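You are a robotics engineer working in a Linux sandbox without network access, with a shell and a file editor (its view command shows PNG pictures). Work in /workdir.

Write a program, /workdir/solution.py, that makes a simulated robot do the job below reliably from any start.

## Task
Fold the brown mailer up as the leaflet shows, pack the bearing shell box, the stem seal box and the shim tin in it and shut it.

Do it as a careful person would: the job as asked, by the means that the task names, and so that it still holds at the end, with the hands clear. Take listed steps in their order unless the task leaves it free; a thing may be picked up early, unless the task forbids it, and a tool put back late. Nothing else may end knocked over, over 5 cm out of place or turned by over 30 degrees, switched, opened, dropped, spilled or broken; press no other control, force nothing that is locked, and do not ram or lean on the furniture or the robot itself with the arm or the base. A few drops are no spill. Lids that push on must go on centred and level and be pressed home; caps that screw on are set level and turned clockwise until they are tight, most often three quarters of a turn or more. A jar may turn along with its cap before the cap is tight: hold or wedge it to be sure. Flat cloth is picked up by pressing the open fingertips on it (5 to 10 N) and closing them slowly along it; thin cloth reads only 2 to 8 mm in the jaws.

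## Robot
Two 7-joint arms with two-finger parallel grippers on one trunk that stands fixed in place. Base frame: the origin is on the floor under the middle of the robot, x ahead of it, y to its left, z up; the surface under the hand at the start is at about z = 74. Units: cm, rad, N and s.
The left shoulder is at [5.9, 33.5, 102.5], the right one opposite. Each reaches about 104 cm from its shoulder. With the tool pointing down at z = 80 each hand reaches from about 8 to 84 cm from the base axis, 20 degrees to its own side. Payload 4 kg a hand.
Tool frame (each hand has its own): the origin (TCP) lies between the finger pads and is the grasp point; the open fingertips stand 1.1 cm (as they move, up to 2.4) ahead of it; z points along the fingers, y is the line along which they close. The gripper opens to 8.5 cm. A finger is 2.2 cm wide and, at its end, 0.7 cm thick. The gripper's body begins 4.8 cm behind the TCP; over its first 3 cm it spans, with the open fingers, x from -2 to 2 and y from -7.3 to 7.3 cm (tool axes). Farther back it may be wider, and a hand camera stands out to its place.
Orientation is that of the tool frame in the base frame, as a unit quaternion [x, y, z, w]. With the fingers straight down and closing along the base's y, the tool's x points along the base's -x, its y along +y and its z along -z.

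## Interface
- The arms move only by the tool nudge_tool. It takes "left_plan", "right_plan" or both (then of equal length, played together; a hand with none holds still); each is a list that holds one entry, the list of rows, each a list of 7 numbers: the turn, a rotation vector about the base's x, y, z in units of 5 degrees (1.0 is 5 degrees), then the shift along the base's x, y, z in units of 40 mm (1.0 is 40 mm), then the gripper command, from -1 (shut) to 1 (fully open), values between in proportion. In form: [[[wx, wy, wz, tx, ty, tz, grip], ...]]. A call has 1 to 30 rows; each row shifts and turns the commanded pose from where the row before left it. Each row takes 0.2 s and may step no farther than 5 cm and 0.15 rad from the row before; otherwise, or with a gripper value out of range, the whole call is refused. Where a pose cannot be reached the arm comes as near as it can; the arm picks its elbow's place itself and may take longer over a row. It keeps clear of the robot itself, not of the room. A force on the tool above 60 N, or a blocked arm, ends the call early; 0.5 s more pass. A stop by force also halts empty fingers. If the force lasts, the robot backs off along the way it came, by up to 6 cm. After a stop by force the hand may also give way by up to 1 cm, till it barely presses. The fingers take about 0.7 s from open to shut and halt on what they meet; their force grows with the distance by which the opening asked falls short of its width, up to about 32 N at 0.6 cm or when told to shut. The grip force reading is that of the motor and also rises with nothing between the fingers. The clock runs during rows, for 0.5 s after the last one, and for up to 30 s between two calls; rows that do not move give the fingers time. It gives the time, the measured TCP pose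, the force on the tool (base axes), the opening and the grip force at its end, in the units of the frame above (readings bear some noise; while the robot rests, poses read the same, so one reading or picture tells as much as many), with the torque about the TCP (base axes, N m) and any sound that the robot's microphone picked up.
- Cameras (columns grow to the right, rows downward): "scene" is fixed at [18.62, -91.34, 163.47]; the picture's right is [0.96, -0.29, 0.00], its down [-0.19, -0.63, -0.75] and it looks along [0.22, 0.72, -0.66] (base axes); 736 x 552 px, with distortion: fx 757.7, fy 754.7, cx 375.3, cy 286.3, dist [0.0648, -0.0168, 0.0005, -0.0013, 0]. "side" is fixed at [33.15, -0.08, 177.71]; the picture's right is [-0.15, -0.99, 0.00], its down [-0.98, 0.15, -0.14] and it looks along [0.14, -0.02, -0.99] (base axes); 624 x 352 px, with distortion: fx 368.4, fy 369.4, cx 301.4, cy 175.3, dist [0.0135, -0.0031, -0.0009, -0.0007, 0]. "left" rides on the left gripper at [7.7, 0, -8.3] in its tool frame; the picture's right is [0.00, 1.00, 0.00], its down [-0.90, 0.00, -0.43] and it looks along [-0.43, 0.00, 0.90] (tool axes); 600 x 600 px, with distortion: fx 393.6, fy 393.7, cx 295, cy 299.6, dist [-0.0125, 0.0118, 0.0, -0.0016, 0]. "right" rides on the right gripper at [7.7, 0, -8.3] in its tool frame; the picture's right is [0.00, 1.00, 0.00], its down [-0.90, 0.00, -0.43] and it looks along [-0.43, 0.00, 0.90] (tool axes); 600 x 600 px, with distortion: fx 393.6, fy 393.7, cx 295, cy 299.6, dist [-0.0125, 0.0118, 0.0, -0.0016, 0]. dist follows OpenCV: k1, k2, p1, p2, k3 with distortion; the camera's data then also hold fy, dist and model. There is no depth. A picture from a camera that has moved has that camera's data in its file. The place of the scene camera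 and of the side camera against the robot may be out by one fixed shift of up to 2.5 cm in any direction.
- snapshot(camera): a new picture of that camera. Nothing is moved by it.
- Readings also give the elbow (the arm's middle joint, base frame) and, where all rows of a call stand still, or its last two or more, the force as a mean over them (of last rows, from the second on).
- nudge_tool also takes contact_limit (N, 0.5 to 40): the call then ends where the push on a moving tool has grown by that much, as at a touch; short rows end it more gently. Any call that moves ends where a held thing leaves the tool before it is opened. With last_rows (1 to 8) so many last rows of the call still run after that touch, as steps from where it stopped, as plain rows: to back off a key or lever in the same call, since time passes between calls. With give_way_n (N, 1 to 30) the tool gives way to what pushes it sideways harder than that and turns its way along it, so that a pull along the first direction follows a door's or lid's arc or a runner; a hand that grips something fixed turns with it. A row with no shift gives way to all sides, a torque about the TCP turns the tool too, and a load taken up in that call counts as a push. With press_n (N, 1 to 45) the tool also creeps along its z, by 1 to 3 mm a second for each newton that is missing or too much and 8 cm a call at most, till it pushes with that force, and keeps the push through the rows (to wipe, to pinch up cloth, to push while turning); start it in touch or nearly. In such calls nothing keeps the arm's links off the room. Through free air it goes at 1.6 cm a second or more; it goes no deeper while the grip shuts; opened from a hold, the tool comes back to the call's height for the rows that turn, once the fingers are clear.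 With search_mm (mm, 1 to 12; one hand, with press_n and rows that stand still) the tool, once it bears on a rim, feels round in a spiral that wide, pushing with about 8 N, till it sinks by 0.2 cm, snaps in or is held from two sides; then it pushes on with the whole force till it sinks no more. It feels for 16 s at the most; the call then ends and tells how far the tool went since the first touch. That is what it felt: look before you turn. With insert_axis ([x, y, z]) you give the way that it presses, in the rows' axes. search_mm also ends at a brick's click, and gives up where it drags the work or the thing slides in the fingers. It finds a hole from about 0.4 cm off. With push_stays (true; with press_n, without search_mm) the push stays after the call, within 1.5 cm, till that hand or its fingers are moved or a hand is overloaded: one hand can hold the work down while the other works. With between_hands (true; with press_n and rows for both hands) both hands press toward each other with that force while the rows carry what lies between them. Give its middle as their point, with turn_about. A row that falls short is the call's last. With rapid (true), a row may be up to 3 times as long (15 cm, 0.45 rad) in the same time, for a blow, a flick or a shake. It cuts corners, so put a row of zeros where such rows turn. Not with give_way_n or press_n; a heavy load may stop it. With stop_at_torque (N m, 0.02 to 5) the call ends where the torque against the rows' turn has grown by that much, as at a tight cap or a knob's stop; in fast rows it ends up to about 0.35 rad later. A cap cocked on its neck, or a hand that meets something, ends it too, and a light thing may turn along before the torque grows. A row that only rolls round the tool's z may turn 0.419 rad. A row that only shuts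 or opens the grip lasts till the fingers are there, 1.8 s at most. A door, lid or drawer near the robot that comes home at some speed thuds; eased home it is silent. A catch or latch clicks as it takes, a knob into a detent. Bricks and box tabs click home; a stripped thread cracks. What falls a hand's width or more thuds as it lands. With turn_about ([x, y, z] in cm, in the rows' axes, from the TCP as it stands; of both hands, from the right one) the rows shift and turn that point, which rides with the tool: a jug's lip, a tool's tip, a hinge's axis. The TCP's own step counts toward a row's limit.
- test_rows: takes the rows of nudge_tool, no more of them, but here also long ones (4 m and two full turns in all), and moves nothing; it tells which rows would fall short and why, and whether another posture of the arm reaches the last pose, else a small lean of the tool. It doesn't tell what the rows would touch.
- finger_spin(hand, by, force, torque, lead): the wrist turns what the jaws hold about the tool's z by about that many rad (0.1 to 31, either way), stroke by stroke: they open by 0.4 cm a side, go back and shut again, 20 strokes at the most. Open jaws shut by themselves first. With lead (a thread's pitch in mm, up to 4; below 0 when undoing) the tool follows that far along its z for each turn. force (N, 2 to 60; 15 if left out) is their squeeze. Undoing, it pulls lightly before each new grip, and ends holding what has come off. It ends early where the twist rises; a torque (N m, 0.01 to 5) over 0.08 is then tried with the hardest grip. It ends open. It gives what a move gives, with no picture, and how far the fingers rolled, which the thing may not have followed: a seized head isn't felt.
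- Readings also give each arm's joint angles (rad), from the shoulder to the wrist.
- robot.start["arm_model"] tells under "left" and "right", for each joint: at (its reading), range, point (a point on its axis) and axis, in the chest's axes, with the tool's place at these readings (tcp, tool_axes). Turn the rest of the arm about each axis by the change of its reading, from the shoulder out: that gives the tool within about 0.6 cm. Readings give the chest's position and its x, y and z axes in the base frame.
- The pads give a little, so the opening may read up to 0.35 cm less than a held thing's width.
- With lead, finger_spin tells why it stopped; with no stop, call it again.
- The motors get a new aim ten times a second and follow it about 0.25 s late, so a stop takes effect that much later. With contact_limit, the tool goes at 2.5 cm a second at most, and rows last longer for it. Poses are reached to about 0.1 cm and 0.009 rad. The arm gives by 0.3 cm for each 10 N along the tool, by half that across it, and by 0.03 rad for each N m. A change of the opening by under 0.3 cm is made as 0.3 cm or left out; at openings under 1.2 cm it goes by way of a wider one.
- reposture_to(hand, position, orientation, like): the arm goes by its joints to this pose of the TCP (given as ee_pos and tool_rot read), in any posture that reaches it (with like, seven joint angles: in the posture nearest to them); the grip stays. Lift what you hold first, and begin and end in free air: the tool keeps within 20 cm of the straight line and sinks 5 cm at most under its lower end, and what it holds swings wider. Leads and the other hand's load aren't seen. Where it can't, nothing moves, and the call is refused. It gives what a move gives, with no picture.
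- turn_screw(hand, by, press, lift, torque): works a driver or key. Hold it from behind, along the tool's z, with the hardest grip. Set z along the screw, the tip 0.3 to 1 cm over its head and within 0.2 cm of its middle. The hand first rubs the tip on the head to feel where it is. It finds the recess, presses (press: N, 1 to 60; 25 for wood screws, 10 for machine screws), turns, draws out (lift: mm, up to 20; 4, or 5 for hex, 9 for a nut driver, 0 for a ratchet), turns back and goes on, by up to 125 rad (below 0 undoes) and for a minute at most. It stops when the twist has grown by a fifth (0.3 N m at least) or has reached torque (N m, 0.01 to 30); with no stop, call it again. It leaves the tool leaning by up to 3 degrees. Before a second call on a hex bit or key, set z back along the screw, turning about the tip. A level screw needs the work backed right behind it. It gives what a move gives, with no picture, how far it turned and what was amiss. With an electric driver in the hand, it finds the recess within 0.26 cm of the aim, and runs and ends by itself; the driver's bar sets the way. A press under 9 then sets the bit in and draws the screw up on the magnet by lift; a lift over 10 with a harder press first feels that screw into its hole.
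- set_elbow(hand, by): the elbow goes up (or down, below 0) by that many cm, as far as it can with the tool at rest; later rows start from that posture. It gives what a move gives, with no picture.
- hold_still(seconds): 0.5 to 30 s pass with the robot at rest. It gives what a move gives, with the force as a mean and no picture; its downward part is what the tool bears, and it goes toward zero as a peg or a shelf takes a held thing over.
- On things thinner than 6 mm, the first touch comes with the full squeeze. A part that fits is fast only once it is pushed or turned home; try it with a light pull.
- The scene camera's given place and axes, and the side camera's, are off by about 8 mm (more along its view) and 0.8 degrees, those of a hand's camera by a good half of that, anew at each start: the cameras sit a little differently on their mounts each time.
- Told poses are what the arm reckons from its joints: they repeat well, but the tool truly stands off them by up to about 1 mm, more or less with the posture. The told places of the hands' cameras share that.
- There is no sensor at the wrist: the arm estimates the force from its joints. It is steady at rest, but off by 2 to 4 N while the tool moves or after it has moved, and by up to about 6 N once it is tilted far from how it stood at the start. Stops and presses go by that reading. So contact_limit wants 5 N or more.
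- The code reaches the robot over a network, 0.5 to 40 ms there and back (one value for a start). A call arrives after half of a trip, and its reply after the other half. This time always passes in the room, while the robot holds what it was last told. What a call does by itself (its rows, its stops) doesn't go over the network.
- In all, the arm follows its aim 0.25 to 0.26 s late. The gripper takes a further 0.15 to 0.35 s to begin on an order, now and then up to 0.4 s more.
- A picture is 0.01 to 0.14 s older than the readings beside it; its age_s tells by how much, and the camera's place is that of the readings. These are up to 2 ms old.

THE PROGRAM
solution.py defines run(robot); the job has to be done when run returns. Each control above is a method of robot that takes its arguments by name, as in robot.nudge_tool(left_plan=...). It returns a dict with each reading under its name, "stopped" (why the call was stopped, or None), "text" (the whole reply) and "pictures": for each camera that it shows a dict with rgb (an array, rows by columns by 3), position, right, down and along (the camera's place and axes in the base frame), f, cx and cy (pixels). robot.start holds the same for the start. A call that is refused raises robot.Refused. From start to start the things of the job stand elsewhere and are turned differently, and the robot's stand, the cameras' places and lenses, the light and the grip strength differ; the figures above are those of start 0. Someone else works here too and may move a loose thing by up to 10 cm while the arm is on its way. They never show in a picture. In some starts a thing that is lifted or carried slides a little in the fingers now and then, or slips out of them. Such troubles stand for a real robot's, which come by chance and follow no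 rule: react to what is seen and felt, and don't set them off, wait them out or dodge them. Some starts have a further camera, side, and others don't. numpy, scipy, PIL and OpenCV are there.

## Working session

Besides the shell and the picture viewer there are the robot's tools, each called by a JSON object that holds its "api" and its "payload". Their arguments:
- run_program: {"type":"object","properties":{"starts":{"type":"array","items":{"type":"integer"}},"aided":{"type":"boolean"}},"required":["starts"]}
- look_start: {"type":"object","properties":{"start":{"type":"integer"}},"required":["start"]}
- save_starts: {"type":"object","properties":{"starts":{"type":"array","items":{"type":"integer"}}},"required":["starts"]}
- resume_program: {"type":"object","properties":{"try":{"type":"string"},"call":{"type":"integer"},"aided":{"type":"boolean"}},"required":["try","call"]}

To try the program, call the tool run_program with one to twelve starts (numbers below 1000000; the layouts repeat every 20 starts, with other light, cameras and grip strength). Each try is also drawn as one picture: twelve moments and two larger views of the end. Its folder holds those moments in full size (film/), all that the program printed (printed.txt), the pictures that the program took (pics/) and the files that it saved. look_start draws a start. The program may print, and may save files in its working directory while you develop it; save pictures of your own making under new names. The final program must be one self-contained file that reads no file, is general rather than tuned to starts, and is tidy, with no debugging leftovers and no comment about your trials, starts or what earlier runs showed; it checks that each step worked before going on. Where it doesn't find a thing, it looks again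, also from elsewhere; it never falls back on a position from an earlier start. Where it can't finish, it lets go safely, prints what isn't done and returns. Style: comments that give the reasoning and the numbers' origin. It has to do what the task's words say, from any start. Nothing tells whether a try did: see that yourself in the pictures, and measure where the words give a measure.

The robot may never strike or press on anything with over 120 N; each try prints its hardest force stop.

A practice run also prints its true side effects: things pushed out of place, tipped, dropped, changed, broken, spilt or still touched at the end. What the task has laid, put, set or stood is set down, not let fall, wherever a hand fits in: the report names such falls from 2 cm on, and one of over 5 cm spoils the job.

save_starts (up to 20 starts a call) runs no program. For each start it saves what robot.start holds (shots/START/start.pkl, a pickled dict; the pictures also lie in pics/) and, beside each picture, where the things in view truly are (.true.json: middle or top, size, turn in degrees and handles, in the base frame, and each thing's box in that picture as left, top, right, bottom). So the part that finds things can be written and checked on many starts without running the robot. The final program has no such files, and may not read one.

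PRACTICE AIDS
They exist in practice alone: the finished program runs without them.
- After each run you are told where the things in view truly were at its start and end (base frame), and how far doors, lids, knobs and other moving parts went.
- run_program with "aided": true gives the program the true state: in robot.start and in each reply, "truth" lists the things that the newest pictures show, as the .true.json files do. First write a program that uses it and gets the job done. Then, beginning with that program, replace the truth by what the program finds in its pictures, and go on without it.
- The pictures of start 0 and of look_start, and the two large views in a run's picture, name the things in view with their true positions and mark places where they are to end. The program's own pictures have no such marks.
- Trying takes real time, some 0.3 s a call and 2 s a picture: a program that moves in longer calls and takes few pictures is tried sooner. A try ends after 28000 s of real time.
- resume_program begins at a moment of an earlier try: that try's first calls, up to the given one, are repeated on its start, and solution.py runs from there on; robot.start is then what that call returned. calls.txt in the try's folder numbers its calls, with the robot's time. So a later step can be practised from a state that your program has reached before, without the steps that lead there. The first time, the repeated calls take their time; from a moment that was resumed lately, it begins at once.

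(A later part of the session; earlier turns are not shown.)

View /workdir/dev/a.png

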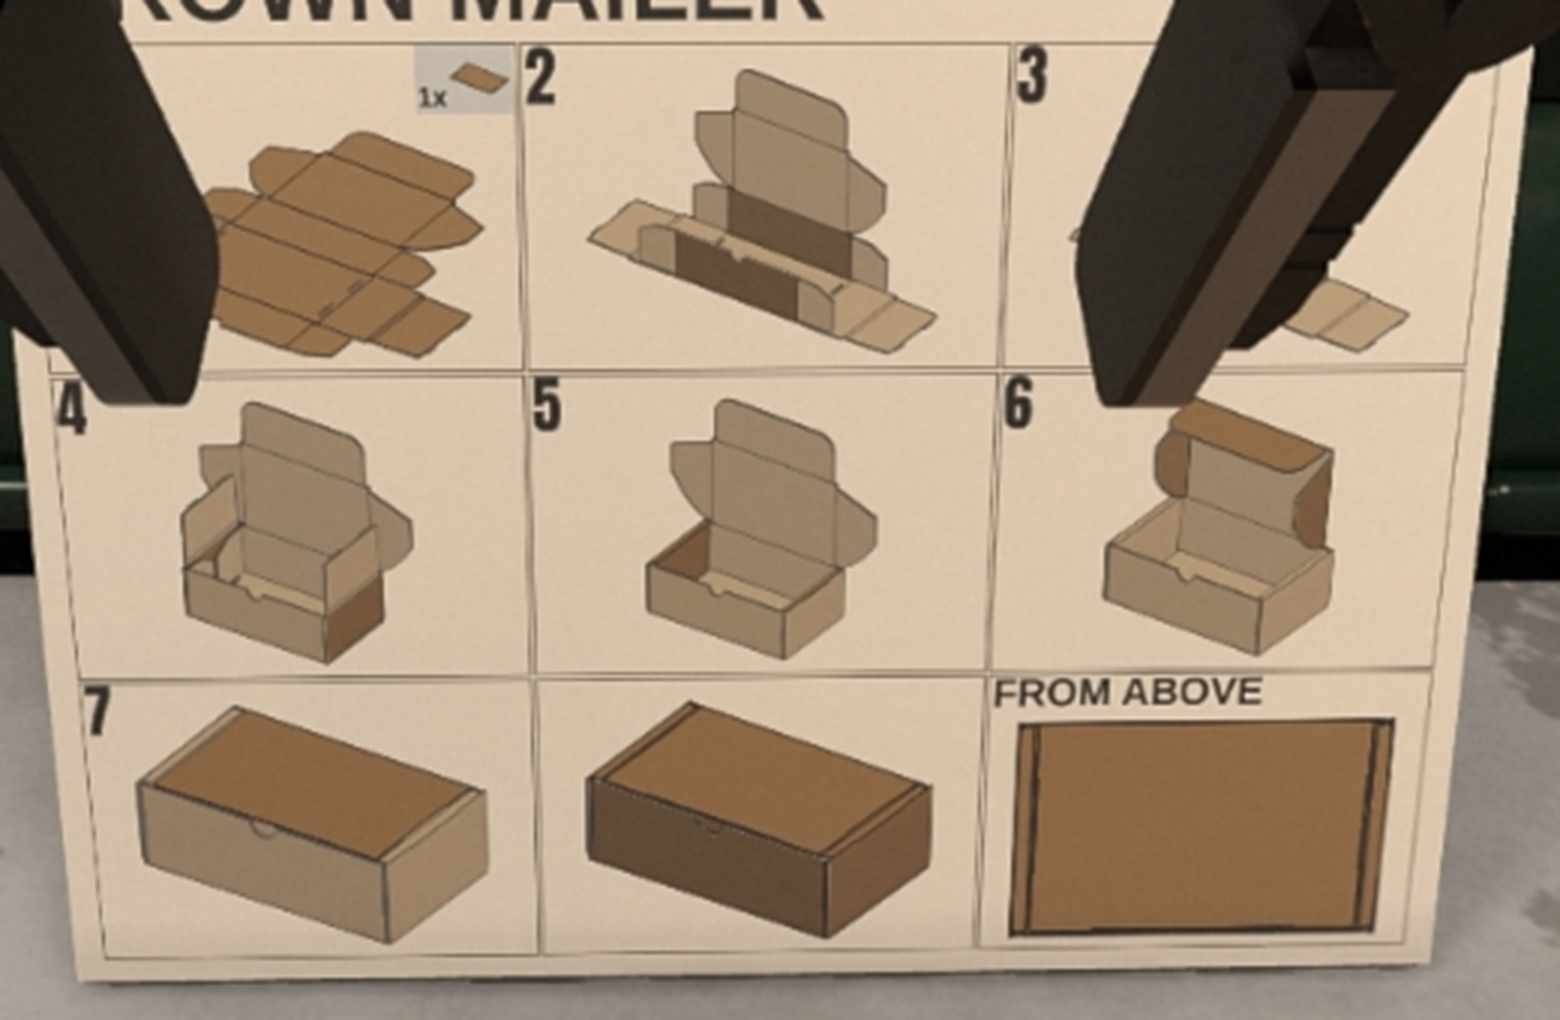

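View /workdir/dev/b.png

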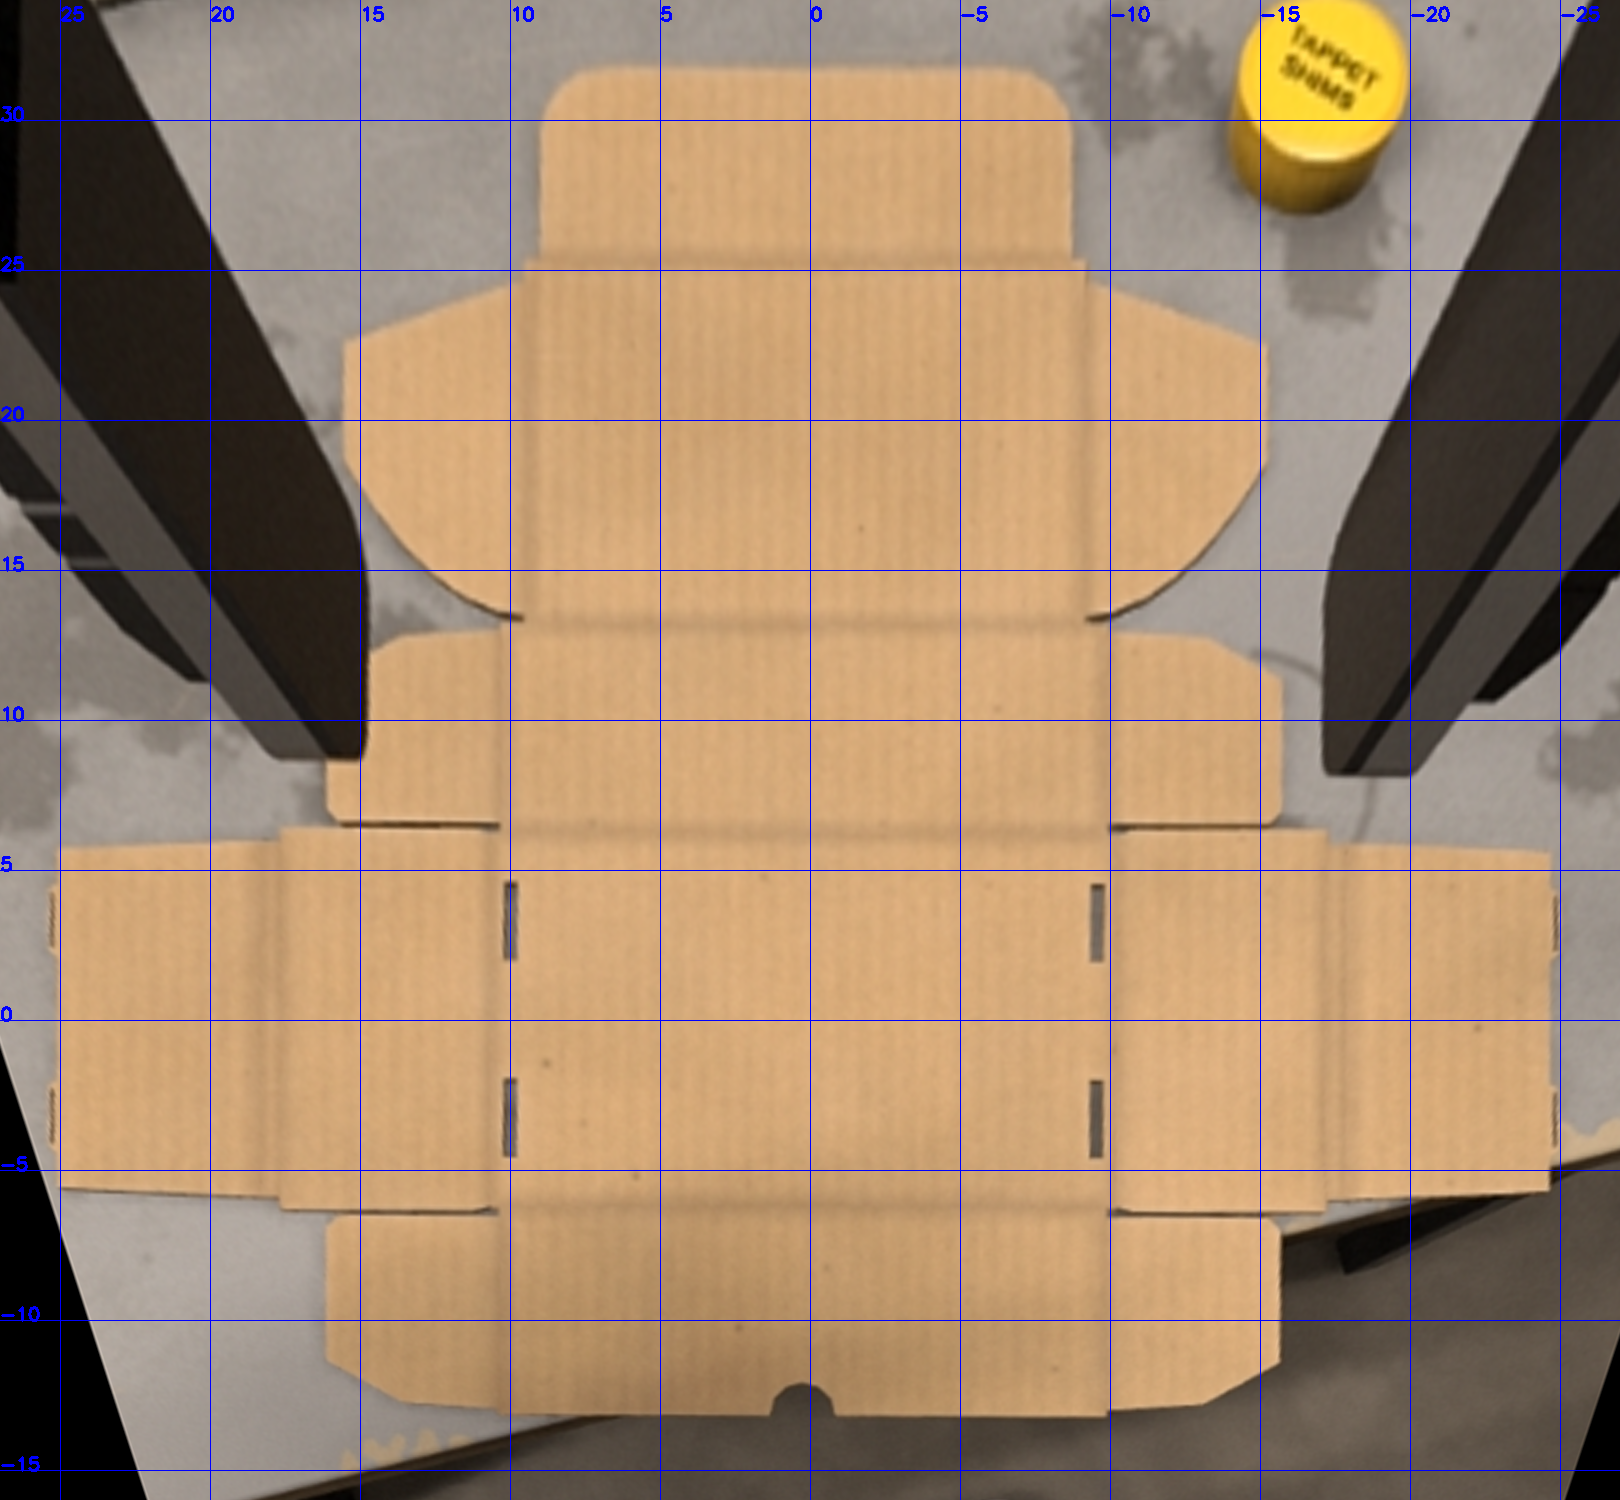

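```bash
cd /workdir; cat > dev/lib1.py <<'E'
import numpy as np, json, pickle, time
from scipy.spatial.transform import Rotation as Rot
np.set_printoptions(precision=2,suppress=True,linewidth=200)
H=('left','right')
def rot(ax,a): return Rot.from_euler(ax,a,degrees=True).as_matrix()
def Rdown(yaw=0.0): return rot('z',yaw)@np.diag([-1.,1,-1])
SHORT={'front wall':'F','back wall':'B','lid':'Lid','tuck flap':'T','left front ear':'lfe','right front ear':'rfe','left back ear':'lbe','right back ear':'rbe',
 'left outer wall':'lo','right outer wall':'ro','left wall top':'lt','right wall top':'rt','left inner wall':'li','right inner wall':'ri','left lid wing':'lw','right lid wing':'rw'}
class Bot:
    def __init__(s,robot):
        s.r=robot; s.last=robot.start; s.sync(); s.pics={}
        s.g={h:(1.0 if s.last[h+'_finger_gap']>8.3 else -1.0) for h in H}
    def sync(s,hs=H):
        if not hasattr(s,'p'): s.p={};s.R={}
        for h in hs:
            s.p[h]=np.array(s.last[h+'_ee_pos'],float); s.R[h]=Rot.from_quat(s.last[h+'_tool_rot']).as_matrix()
    def path(s,plans,step=3.0,**kw):
        """plans: hand -> list of (p,R,g) waypoints, the same number for both"""
        rows={h:[] for h in plans}
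        for i in range(len(next(iter(plans.values())))):
            n=1;d={}
            for h in plans:
                p,R,g=plans[h][i]
                p=s.p[h] if p is None else np.array(p,float); R=s.R[h] if R is None else R; g=s.g[h] if g is None else g
                w=Rot.from_matrix(R@s.R[h].T).as_rotvec(); t=p-s.p[h]
                n=max(n,int(np.ceil(max(np.linalg.norm(t)/step,np.linalg.norm(w)/0.14))))
                d[h]=(w,t,g); s.p[h]=p;s.R[h]=R;s.g[h]=g
            for h in plans:
                w,t,g=d[h]
                rows[h]+=[[*map(float,np.degrees(w)/5/n),*map(float,t/4/n),float(g)]]*n
        N=len(next(iter(rows.values())))
        for i in range(0,N,30):
            s.last=s.r.nudge_tool(**{h+'_plan':[rows[h][i:i+30]] for h in rows},**kw)
            s.notes()
            if s.last['stopped']: s.sync(list(plans)); break
        return s.last
    def notes(s):
        if s.last['stopped']: print('  STOP',s.last['stopped'])
        for l in s.last['text'].split('\n'):
            if not l.startswith(('time_s','left_','right_','chest','truth','left joints allow','right joints allow')): print('  note:',l[:300])
    def go(s,h,p=None,R=None,g=None,**kw): return s.path({h:[(p,R,g)]},**kw)
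    def snap(s,n,c):
        r=s.r.snapshot(camera=c); s.pics[n]=r['pictures'][c]; s.tr=r.get('truth'); return r
    def things(s,r=None):
        t=(r or s.last).get('truth') or []
        if isinstance(t,dict): t=t['things']
        return {x['name']:x for x in t}
    def show(s,tag,r=None):
        th=s.things(r); m=th.get('brown mailer',{})
        print(tag,'t=%.1f'%s.last['time_s'],m.get('centre'),m.get('yaw'),m.get('tilt'),' '.join('%s=%.0f'%(SHORT[k[13:]],v['now']) for k,v in sorted(th.items()) if 'now' in v),
              '| FL',s.last['left_ft_force'],'FR',s.last['right_ft_force'])
    def frame(s,r=None):
        th=s.things(r); c=np.array(th['brown mailer']['centre']); c[2]=74.0
        a=th['brown mailer']['yaw']+90
        s.c=c; s.a=a; s.B=rot('z',a)
    def W(s,x,y,z): return s.c+s.B@np.array([x,y,z],float)
    def save(s): pickle.dump(s.pics,open('probe.pkl','wb'))
E
cat > dev/mk.sh <<'E'
#!/bin/bash
cd /workdir; cat dev/lib1.py - > solution.py
E
chmod +x dev/mk.sh
cat > dev/sheet.py <<'E'
import sys,glob,pickle,os
from PIL import Image,ImageDraw
run=sorted(glob.glob('/workdir/runs/*'))[-1]
d=pickle.load(open(run+'/probe.pkl','rb'))
names=sys.argv[1:] or list(d)
n=len(names);c=min(n,3) if n!=4 else 2;S=600
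W=Image.new('RGB',(S*c,S*((n+c-1)//c)))
for i,k in enumerate(names):
    im=Image.fromarray(d[k]['rgb'])
    if im.size==(600,600): im=im.rotate(180)
    im.thumbnail((S,S)); ImageDraw.Draw(im).text((5,5),k,fill=(255,255,0))
    W.paste(im,((i%c)*S,(i//c)*S))
W.save('/workdir/dev/a.png')
E
dev/mk.sh <<'E'
def run(robot):
    b=Bot(robot)
    # look at the right gripper with the left camera, level
    Rl=rot('x',-70)@Rdown(90)
    b.go('right',[50,-15,100],Rdown(0),-1)
    b.go('left',[50,18,112],Rdown(90))
    b.go('left',[50,12,106],rot('x',-64.4)@Rdown(90))
    b.snap('a','left'); P={'a':b.last}
    b.go('right',[50,-15,100],Rdown(-90),-1)
    b.snap('b','left'); P['b']=b.last
    b.go('right',g=1);b.r.hold_still(seconds=1)
    b.snap('c','left'); P['c']=b.last
    b.go('right',g=0);b.r.hold_still(seconds=1)
    b.snap('d','left'); P['d']=b.last
    b.go('right',g=-1)
    print(b.last['text'][:1500])
    # how near may the hands come
    b.go('left',[50,18,112],Rdown(90))
    b.go('left',[50,18,100],Rdown(180),-1)
    b.go('right',[50,-15,100],Rdown(-180),-1)
    for y in [2,0,-2,-4,-6]:
        r=robot.test_rows(left_plan=[b_rows(b,'left',[50,y,100])]); print(y,r['text'][:400])
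    pickle.dump(P,open('poses.pkl','wb'))
    b.save()
def b_rows(b,h,p):
    d=(np.array(p)-b.p[h])/4/10
    return [[0,0,0,*map(float,d),-1]]*10
E
python3 -c "import mujoco; print(mujoco.__version__)"
```

```text
3.10.0
```

{"api": "run_program", "payload": {"starts": [8], "aided": true}}

```text
start 8: the program ran to its end; ended at 25 s after 21 calls; force stops 0; side effects: none; picture: runs/003_start8/film.png
truly, at the start (base frame, cm): brown mailer middle [49.3, 3.4, 74.1], turned -88.0 degrees; bearing shell box middle [43.7, -29.4, 74.8], turned -174.0 degrees; brown mailer inside top [49.7, 3.4, 74.3], turned -88.0 degrees; stem seal box middle [58.2, 35.8, 74.8], turned 175.0 degrees; shim tin middle [72.9, -16.8, 74.8], turned -79.0 degrees; brown mailer right inner wall middle [50.0, -17.9, 74.2], turned to 0.0 degrees (shut 90.0, open 0.0); brown mailer right wall top middle [49.8, -14.2, 74.2], turned to 0.0 degrees (shut 90.0, open 0.0); brown mailer right outer wall middle [49.7, -10.4, 74.1], turned to -0.0 degrees (shut 90.0, open 0.0); brown mailer right front ear middle [40.2, -9.7, 74.2], turned to -0.0 degrees (shut 90.0, open 0.0); brown mailer left inner wall middle [48.6, 24.7, 74.1], turned to 0.0 degrees (shut 90.0, open 0.0); brown mailer left wall top middle [48.7, 21.0, 74.1], turned to 0.0 degrees (shut 90.0, open 0.0); brown mailer left outer wall middle [48.8, 17.2, 74.1], turned to -0.0 degrees (shut 90.0, open 0.0); brown mailer right back ear middle [59.2, -9.1, 74.1], turned to 0.0 degrees (shut 90.0, open 0.0); brown mailer left back ear middle [58.3, 16.4, 74.1], turned to 0.0 degrees (shut 90.0, open 0.0); brown mailer left front ear middle [39.4, 15.8, 74.1], turned to -0.0 degrees (shut 90.0, open 0.0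); brown mailer left lid wing middle [68.0, 15.8, 74.1], turned to 0.0 degrees (shut 90.0, open 0.0)
truly, at the end (base frame, cm): brown mailer middle [49.3, 3.4, 74.1], turned -88.0 degrees; bearing shell box middle [43.7, -29.4, 74.8], turned -174.0 degrees; brown mailer inside top [49.7, 3.4, 74.3], turned -88.0 degrees; stem seal box middle [58.2, 35.8, 74.8], turned 175.0 degrees; shim tin middle [72.9, -16.8, 74.8], turned -79.0 degrees; brown mailer right wall top middle [49.8, -14.2, 74.2], turned to 0.0 degrees (shut 90.0, open 0.0); brown mailer left outer wall middle [48.8, 17.2, 74.1], turned to -0.0 degrees (shut 90.0, open 0.0); brown mailer right inner wall middle [50.0, -17.9, 74.2], turned to 0.0 degrees (shut 90.0, open 0.0); brown mailer left wall top middle [48.7, 21.0, 74.1], turned to 0.0 degrees (shut 90.0, open 0.0); brown mailer right outer wall middle [49.7, -10.4, 74.1], turned to -0.0 degrees (shut 90.0, open 0.0); brown mailer left inner wall middle [48.6, 24.7, 74.1], turned to 0.0 degrees (shut 90.0, open 0.0); brown mailer left back ear middle [58.3, 16.4, 74.1], turned to 0.0 degrees (shut 90.0, open 0.0); brown mailer right back ear middle [59.2, -9.1, 74.1], turned to 0.0 degrees (shut 90.0, open 0.0); brown mailer left front ear middle [39.4, 15.8, 74.1], turned to -0.0 degrees (shut 90.0, open 0.0); brown mailer right front ear middle [40.2, -9.7, 74.2], turned to -0.0 degrees (shut 90.0, open 0.0); brown mailer back wall middle [58.9, 3.7, 74.1], turned to 0.0 degrees (shut 90.0, open 0.0)
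truly, parts that move: brown mailer right inner wall turns from 90 (shut) to 0 (open) degrees: 0 at the start, 0 to 0 on the way, 0 at the end; brown mailer right wall top turns from 90 (shut) to 0 (open) degrees: 0 at the start, 0 to 0 on the way, 0 at the end; brown mailer right outer wall turns from 90 (shut) to 0 (open) degrees: -0 at the start, -0 to -0 on the way, -0 at the end; brown mailer right front ear turns from 90 (shut) to 0 (open) degrees: -0 at the start, -0 to -0 on the way, -0 at the end; brown mailer left inner wall turns from 90 (shut) to 0 (open) degrees: 0 at the start, 0 to 0 on the way, 0 at the end; brown mailer left wall top turns from 90 (shut) to 0 (open) degrees: 0 at the start, 0 to 0 on the way, 0 at the end; brown mailer left outer wall turns from 90 (shut) to 0 (open) degrees: -0 at the start, -0 to -0 on the way, -0 at the end; brown mailer right back ear turns from 90 (shut) to 0 (open) degrees: 0 at the start, 0 to 0 on the way, 0 at the end
time_s: 16.9
left_ee_pos: [49.93, 12.04, 106.05]
left_tool_rot: [-0.598, 0.599, -0.375, -0.379]
left_ft_force: [-0.6, 2.0, 1.4]
left_mean force: [-0.54, 1.97, 1.34]
left_ft_torque: [0.47, -0.2, 0.13]
left_finger_gap: 8.53
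left_finger_force: 0.1
left_joint angles: [-0.627, 0.621, -0.717, 1.737, -0.843, 1.108, 2.049]
left_elbow: [25.19, 47.7, 136.91]
right_ee_pos: [50.0, -14.98, 100.02]
right_tool_rot: [0.708, 0.706, 0.001, -0.001]
right_ft_force: [1.0, 1.3, 0.2]
right_mean force: [1.04, 1.31, 0.21]
right_ft_torque: [-0.28, 0.29, 0.02]
right_finger_gap: 0.0
right_finger_force: 18.5
right_joint angles: [0.079, 0.48, -0.483, 1.44, 0.225, 1.276, 0.99]
right_elbow: [25.2, -32.1, 139.89]
right joints allow a turn about the tool's z of: [5.236, -2.793]
chest position: [-0.01, -0.01, 102.49]
chest axes: [[1.0, 0.0, 0.0], [0.0, 1.0, 0.0], [0.0, 0.0, 1.0]]
2 every row is in reach
0 every row is in reach
-2 every row is in reach
-4 every row is in reach
-6 left hand would fall short: row 10 (row 10: the arm would meet the other arm; short by 1.5 cm and 0.0 rad; no clear posture reaches the last pose from here; it does with the tool turned by [0.0, -0.262, 0.0] rad about the base axes)
```

```bash
cd /workdir; python3 dev/sheet.py
```

```text
(no output)
```

View /workdir/dev/a.png

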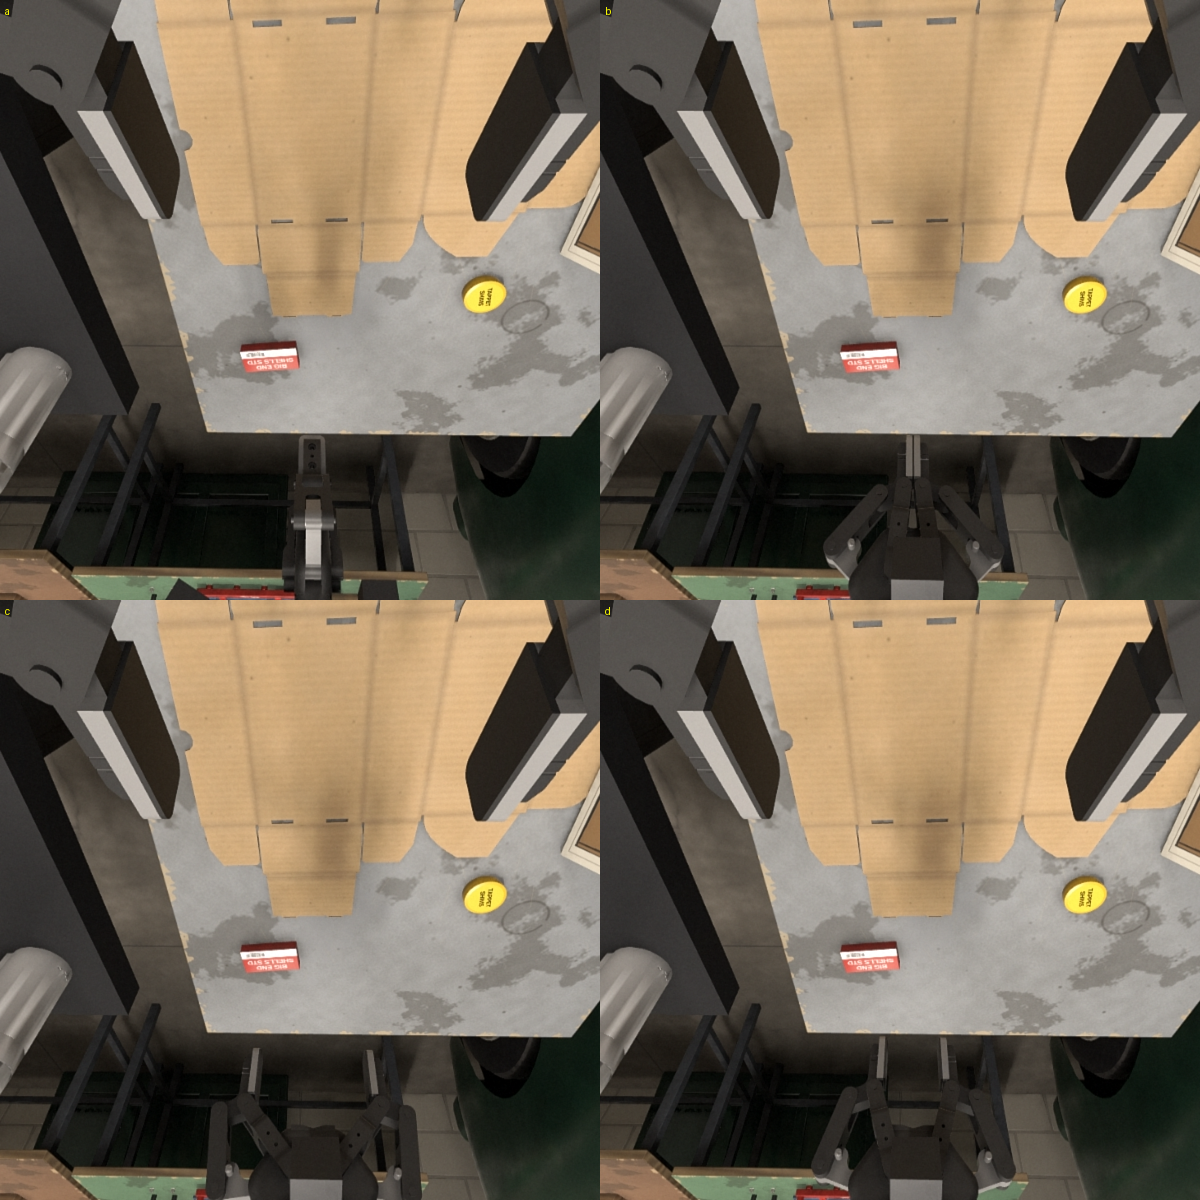

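```bash
cd /workdir; dev/mk.sh <<'E'
def run(robot):
    b=Bot(robot)
    b.go('left',[38,12,116],Rdown(0))
    b.go('right',[50,-2,88],rot('x',80)@Rdown(-90),-1)
    b.go('right',[50,16,88],rot('x',90)@Rdown(-90),-1)
    b.go('left',[46,8,110],rot('y',25.6)@Rdown(0))
    P={}
    b.snap('a','left'); P['a']=b.last
    b.go('right',g=1);b.r.hold_still(seconds=1)
    b.snap('b','left'); P['b']=b.last
    b.go('right',g=-1)
    b.go('right',[50,16,88],rot('x',90)@Rdown(0),-1)
    b.snap('c','left'); P['c']=b.last
    b.go('right',[50,4,88],rot('x',90)@Rdown(0),-1)
    b.go('left',[48,4,110],rot('y',25.6)@Rdown(0),-1)
    b.snap('d','left'); P['d']=b.last
    pickle.dump(P,open('poses.pkl','wb'))
    b.save()
E
cat > dev/grip.py <<'E'
import pickle,numpy as np,cv2,glob
from PIL import Image
from scipy.spatial.transform import Rotation as Rot
run=sorted(glob.glob('/workdir/runs/*'))[-1]
d=pickle.load(open(run+'/probe.pkl','rb'));Pp=pickle.load(open(run+'/poses.pkl','rb'))
def proj(p,P):
    q=P-p['position']; x=q@p['right'];y=q@p['down'];z=q@p['along']
    x=x/z;y=y/z;k1,k2,p1,p2,k3=p['dist'];r2=x*x+y*y
    f=1+k1*r2+k2*r2*r2
    xd=x*f+2*p1*x*y+p2*(r2+2*x*x); yd=y*f+p1*(r2+2*y*y)+2*p2*x*y
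    return p['f']*xd+p['cx'],p['fy']*yd+p['cy']
outs=[]
for n,ax in (('a',1),('b',1),('c',0)):
    c=np.array(Pp[n]['right_ee_pos']);R=Rot.from_quat(Pp[n]['right_tool_rot']).as_matrix()
    S=28
    Z,Y=np.meshgrid(np.arange(-28,4,1/S),np.arange(-11,11,1/S),indexing='ij')
    P=c+Z[...,None]*R[:,2]+Y[...,None]*R[:,ax]
    u,v=proj(d[n],P)
    o=cv2.remap(d[n]['rgb'],u.astype('f4'),v.astype('f4'),cv2.INTER_CUBIC)
    o=(255*(o/255)**.6).astype('u1')
    for z in range(-28,4,2):
        cv2.line(o,(0,(z+28)*S),(o.shape[1],(z+28)*S),(0,0,255),1);cv2.putText(o,str(z),(0,(z+28)*S),0,.5,(255,0,0),2)
    for y in range(-10,11,2):
        cv2.line(o,((11+y)*S,0),((11+y)*S,o.shape[0]),(0,0,255),1);cv2.putText(o,str(y),((11+y)*S,o.shape[0]-5),0,.5,(255,0,0),2)
    outs.append(o)
Image.fromarray(np.hstack(outs)).save('/workdir/dev/a.png')
E
```

```text
(no output)
```

{"api": "run_program", "payload": {"starts": [8]}}

```text
start 8: the program ran to its end; ended at 19 s after 14 calls; force stops 0; side effects: none; picture: runs/004_start8/film.png
truly, at the start (base frame, cm): brown mailer middle [49.3, 3.4, 74.1], turned -88.0 degrees; bearing shell box middle [43.7, -29.4, 74.8], turned -174.0 degrees; brown mailer inside top [49.7, 3.4, 74.3], turned -88.0 degrees; stem seal box middle [58.2, 35.8, 74.8], turned 175.0 degrees; shim tin middle [72.9, -16.8, 74.8], turned -79.0 degrees; brown mailer right inner wall middle [50.0, -17.9, 74.2], turned to 0.0 degrees (shut 90.0, open 0.0); brown mailer right wall top middle [49.8, -14.2, 74.2], turned to 0.0 degrees (shut 90.0, open 0.0); brown mailer right outer wall middle [49.7, -10.4, 74.1], turned to -0.0 degrees (shut 90.0, open 0.0); brown mailer right front ear middle [40.2, -9.7, 74.2], turned to -0.0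 degrees (shut 90.0, open 0.0); brown mailer left inner wall middle [48.6, 24.7, 74.1], turned to 0.0 degrees (shut 90.0, open 0.0); brown mailer left wall top middle [48.7, 21.0, 74.1], turned to 0.0 degrees (shut 90.0, open 0.0); brown mailer left outer wall middle [48.8, 17.2, 74.1], turned to -0.0 degrees (shut 90.0, open 0.0); brown mailer right back ear middle [59.2, -9.1, 74.1], turned to 0.0 degrees (shut 90.0, open 0.0); brown mailer left back ear middle [58.3, 16.4, 74.1], turned to 0.0 degrees (shut 90.0, open 0.0); brown mailer left front ear middle [39.4, 15.8, 74.1], turned to -0.0 degrees (shut 90.0, open 0.0); brown mailer left lid wing middle [68.0, 15.8, 74.1], turned to 0.0 degrees (shut 90.0, open 0.0)
truly, at the end (base frame, cm): brown mailer middle [49.3, 3.4, 74.1], turned -88.0 degrees; bearing shell box middle [43.7, -29.4, 74.8], turned -174.0 degrees; brown mailer inside top [49.7, 3.4, 74.3], turned -88.0 degrees; stem seal box middle [58.2, 35.8, 74.8], turned 175.0 degrees; shim tin middle [72.9, -16.8, 74.8], turned -79.0 degrees; brown mailer back wall middle [58.9, 3.7, 74.1], turned to 0.0 degrees (shut 90.0, open 0.0); brown mailer front wall middle [39.7, 3.1, 74.2], turned to 0.0 degrees (shut 90.0, open 0.0); brown mailer left outer wall middle [48.8, 17.2, 74.1], turned to -0.0 degrees (shut 90.0, open 0.0); brown mailer right outer wall middle [49.7, -10.4, 74.1], turned to -0.0 degrees (shut 90.0, open 0.0); brown mailer left back ear middle [58.3, 16.4, 74.1], turned to 0.0 degrees (shut 90.0, open 0.0); brown mailer left front ear middle [39.4, 15.8, 74.1], turned to -0.0 degrees (shut 90.0, open 0.0); brown mailer right back ear middle [59.2, -9.1, 74.1], turned to 0.0 degrees (shut 90.0, open 0.0); brown mailer right front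 ear middle [40.2, -9.7, 74.2], turned to -0.0 degrees (shut 90.0, open 0.0); brown mailer left wall top middle [48.7, 21.0, 74.1], turned to 0.0 degrees (shut 90.0, open 0.0); brown mailer right wall top middle [49.8, -14.2, 74.2], turned to 0.0 degrees (shut 90.0, open 0.0); brown mailer lid middle [68.3, 4.0, 74.2], turned to 0.0 degrees (shut 90.0, open 0.0)
truly, parts that move: brown mailer right inner wall turns from 90 (shut) to 0 (open) degrees: 0 at the start, 0 to 0 on the way, 0 at the end; brown mailer right wall top turns from 90 (shut) to 0 (open) degrees: 0 at the start, 0 to 0 on the way, 0 at the end; brown mailer right outer wall turns from 90 (shut) to 0 (open) degrees: -0 at the start, -0 to -0 on the way, -0 at the end; brown mailer right front ear turns from 90 (shut) to 0 (open) degrees: -0 at the start, -0 to -0 on the way, -0 at the end; brown mailer left inner wall turns from 90 (shut) to 0 (open) degrees: 0 at the start, 0 to 0 on the way, 0 at the end; brown mailer left wall top turns from 90 (shut) to 0 (open) degrees: 0 at the start, 0 to 0 on the way, 0 at the end; brown mailer left outer wall turns from 90 (shut) to 0 (open) degrees: -0 at the start, -0 to -0 on the way, -0 at the end; brown mailer right back ear turns from 90 (shut) to 0 (open) degrees: 0 at the start, 0 to 0 on the way, 0 at the end
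  note: left hand out of reach, approached as far as the arm can: row 4 (row 4: joint 6 at its end (1 is at the shoulder); short by 0.6 cm and 0.017 rad)
  note: left hand out of reach, approached as far as the arm can: row 1 (row 1: joint 6 at its end (1 is at the shoulder); short by 1.6 cm and 0.017 rad)
```

```bash
cd /workdir; python3 dev/grip.py
```

```text
(no output)
```

View /workdir/dev/a.png

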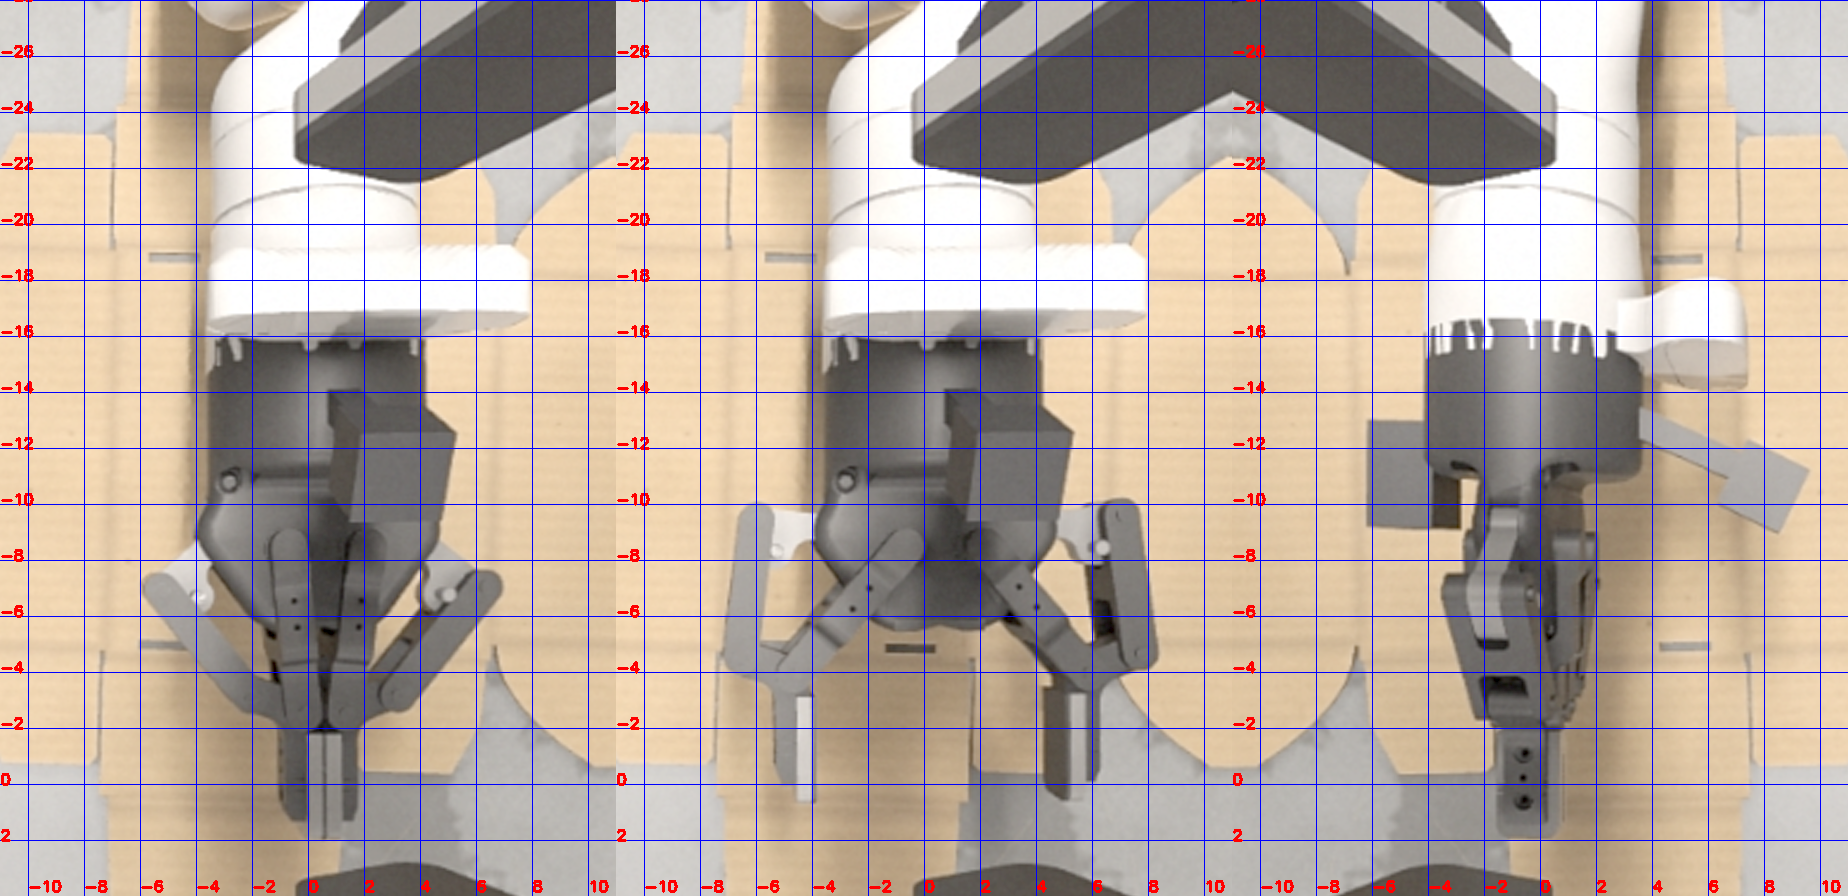

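```bash
cd /workdir; dev/mk.sh <<'E'
def run(robot):
    b=Bot(robot); b.frame()
    b.c=np.array([49.3,3.4,74.0]); b.a=1.9; b.B=rot('z',b.a)
    R0=Rdown(b.a)
    b.path({'right':[(b.W(3,-8,15),R0,-1)],'left':[(b.W(-8,8,25),R0,-1)]})
    b.snap('s0','left')
    b.go('right',b.W(3,-8,3.5))
    b.go('right',b.W(3,-8,1.5),contact_limit=6,step=0.2); print('touch',b.last['right_ee_pos'],b.last['right_ft_force'])
    b.r.hold_still(seconds=0.5)
    b.go('right',b.p['right']+[0,0,-0.25]); print('press',b.last['right_ee_pos'],b.last['right_ft_force'])
    b.go('left',b.W(-14.8,6,3.5))
    b.go('left',b.W(-14.8,6,1.5),contact_limit=6,step=0.2); print('touch',b.last['left_ee_pos'],b.last['left_ft_force'])
    for dz in (0.05,0.05,0.05,0.05,.05):
        b.go('left',b.p['left']+[0,0,dz]); print('up',b.p['left'],b.last['left_ee_pos'],b.last['left_ft_force'])
    b.snap('s1','left'); b.show('x')
    b.save()
E
```

```text
(no output)
```

{"api": "run_program", "payload": {"starts": [8], "aided": true}}

```text
start 8: the program ran to its end; ended at 15 s after 14 calls; force stops 0; side effects: mailer is still touched; picture: runs/005_start8/film.png
truly, at the start (base frame, cm): brown mailer middle [49.3, 3.4, 74.1], turned -88.0 degrees; bearing shell box middle [43.7, -29.4, 74.8], turned -174.0 degrees; brown mailer inside top [49.7, 3.4, 74.3], turned -88.0 degrees; stem seal box middle [58.2, 35.8, 74.8], turned 175.0 degrees; shim tin middle [72.9, -16.8, 74.8], turned -79.0 degrees; brown mailer right inner wall middle [50.0, -17.9, 74.2], turned to 0.0 degrees (shut 90.0, open 0.0); brown mailer right wall top middle [49.8, -14.2, 74.2], turned to 0.0 degrees (shut 90.0, open 0.0); brown mailer right outer wall middle [49.7, -10.4, 74.1], turned to -0.0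 degrees (shut 90.0, open 0.0); brown mailer right front ear middle [40.2, -9.7, 74.2], turned to -0.0 degrees (shut 90.0, open 0.0); brown mailer left inner wall middle [48.6, 24.7, 74.1], turned to 0.0 degrees (shut 90.0, open 0.0); brown mailer left wall top middle [48.7, 21.0, 74.1], turned to 0.0 degrees (shut 90.0, open 0.0); brown mailer left outer wall middle [48.8, 17.2, 74.1], turned to -0.0 degrees (shut 90.0, open 0.0); brown mailer right back ear middle [59.2, -9.1, 74.1], turned to 0.0 degrees (shut 90.0, open 0.0); brown mailer left back ear middle [58.3, 16.4, 74.1], turned to 0.0 degrees (shut 90.0, open 0.0); brown mailer left front ear middle [39.4, 15.8, 74.1], turned to -0.0 degrees (shut 90.0, open 0.0); brown mailer left lid wing middle [68.0, 15.8, 74.1], turned to 0.0 degrees (shut 90.0, open 0.0)
truly, at the end (base frame, cm): brown mailer middle [49.3, 3.4, 74.1], turned -88.0 degrees; bearing shell box middle [43.7, -29.4, 74.8], turned -174.0 degrees; brown mailer inside top [49.7, 3.4, 74.3], turned -88.0 degrees; stem seal box middle [58.2, 35.8, 74.8], turned 175.0 degrees; shim tin middle [72.9, -16.8, 74.8], turned -79.0 degrees; brown mailer right outer wall middle [49.7, -10.4, 74.2], turned to 0.0 degrees (shut 90.0, open 0.0); brown mailer front wall middle [39.7, 3.1, 74.1], turned to -0.0 degrees (shut 90.0, open 0.0); brown mailer right back ear middle [59.2, -9.1, 74.2], turned to 0.0 degrees (shut 90.0, open 0.0); brown mailer left front ear middle [39.4, 15.8, 74.1], turned to -0.0 degrees (shut 90.0, open 0.0); brown mailer right wall top middle [49.8, -14.2, 74.2], turned to -0.0 degrees (shut 90.0, open 0.0); brown mailer back wall middle [58.9, 3.7, 74.2], turned to 0.0 degrees (shut 90.0, open 0.0); brown mailer right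 front ear middle [40.2, -9.7, 74.2], turned to 0.0 degrees (shut 90.0, open 0.0); brown mailer right inner wall middle [50.0, -17.9, 74.2], turned to -0.0 degrees (shut 90.0, open 0.0); brown mailer right lid wing middle [68.7, -7.8, 74.2], turned to 0.0 degrees (shut 90.0, open 0.0); brown mailer left outer wall middle [48.8, 17.2, 74.1], turned to -0.0 degrees (shut 90.0, open 0.0); brown mailer lid middle [68.3, 4.0, 74.2], turned to -0.0 degrees (shut 90.0, open 0.0)
truly, parts that move: brown mailer right inner wall turns from 90 (shut) to 0 (open) degrees: 0 at the start, 0 to 0 on the way, -0 at the end; brown mailer right wall top turns from 90 (shut) to 0 (open) degrees: 0 at the start, 0 to 0 on the way, -0 at the end; brown mailer right outer wall turns from 90 (shut) to 0 (open) degrees: -0 at the start, -0 to -0 on the way, 0 at the end; brown mailer right front ear turns from 90 (shut) to 0 (open) degrees: -0 at the start, -0 to -0 on the way, 0 at the end; brown mailer left inner wall turns from 90 (shut) to 0 (open) degrees: 0 at the start, 0 to 0 on the way, 0 at the end; brown mailer left wall top turns from 90 (shut) to 0 (open) degrees: 0 at the start, 0 to 0 on the way, 0 at the end; brown mailer left outer wall turns from 90 (shut) to 0 (open) degrees: -0 at the start, -0 to -0 on the way, -0 at the end; brown mailer right back ear turns from 90 (shut) to 0 (open) degrees: 0 at the start, 0 to 0 on the way, 0 at the end
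  STOP stopped in row 7 (right hand): the force on the tool changed by as much as was asked; the commanded pose now lies on the row's line, as far along as the tool got
  note: stopped in row 7 (right hand): the force on the tool changed by as much as was asked; the commanded pose now lies on the row's line, as far along as the tool got
touch [52.6, -4.47, 76.69] [0.0, -0.6, 1.0]
press [52.6, -4.47, 76.68] [-0.8, -1.2, 4.0]
  STOP stopped in row 8 (left hand): the force on the tool changed by as much as was asked; the commanded pose now lies on the row's line, as far along as the tool got
  note: stopped in row 8 (left hand): the force on the tool changed by as much as was asked; the commanded pose now lies on the row's line, as far along as the tool got
touch [34.32, 8.94, 76.41] [-1.5, 0.0, 0.5]
up [34.32  8.94 76.46] [34.31, 8.96, 76.41] [-1.7, 0.1, 0.1]
up [34.32  8.94 76.51] [34.31, 8.97, 76.52] [-1.8, -0.4, 0.1]
up [34.32  8.94 76.56] [34.31, 8.97, 76.51] [-1.8, -0.4, 0.0]
up [34.32  8.94 76.61] [34.3, 8.97, 76.62] [-1.5, 0.1, 0.1]
up [34.32  8.94 76.66] [34.3, 8.97, 76.61] [-1.5, 0.2, 0.1]
x t=14.9 [49.3, 3.4, 74.1] -88.0 0 B=0 F=-0 lfe=-0 lo=-0 Lid=-0 rbe=0 rfe=0 ri=-0 rw=0 ro=0 rt=-0 | FL [-1.5, 0.2, 0.1] FR [0.1, -0.4, 0.6]
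```

```bash
cd /workdir; dev/mk.sh <<'E'
def run(robot):
    b=Bot(robot); b.frame()
    b.c=np.array([49.3,3.4,74.0]); b.a=1.9; b.B=rot('z',b.a)
    R0=Rdown(b.a)
    b.path({'right':[(b.W(3,-8,15),R0,-1)],'left':[(b.W(-8,8,25),R0,-1)]})
    b.snap('s0','left')
    b.go('right',b.W(3,-8,3.0))
    b.path({'right':[(None,None,-1)]*4},press_n=15,push_stays=True); print('press',b.last['right_ee_pos'],b.last['right_ft_force'])
    T=2.41
    L=6.92
    def tip(th,push,under):
        t=np.radians(th)
        return b.W(-6.15-L*np.cos(t)-0.15*np.sin(t)-1.1+push,6,0.15+L*np.sin(t)-0.15*np.cos(t)-under+T)
    b.go('left',b.W(-14.8,6,3.5))
    b.go('left',b.W(-14.8,6,T+0.03),step=0.5); print(b.last['left_ee_pos']); b.show('low')
    b.go('left',tip(0,0.2,-0.03),step=0.3); print(b.last['left_ee_pos']);b.show('push')
    for a in (5,10,15,20,25,30):
        b.go('left',tip(a,0.2,-0.03),step=0.3); b.show('lift %d'%a)
    b.snap('s1','left');b.snap('s2','scene')
    b.go('left',b.W(-15,6,T+3)); b.show('released')
    for i in range(3):
        b.last=b.r.hold_still(seconds=3); b.show('wait')
    b.save()
E
```

```text
(no output)
```

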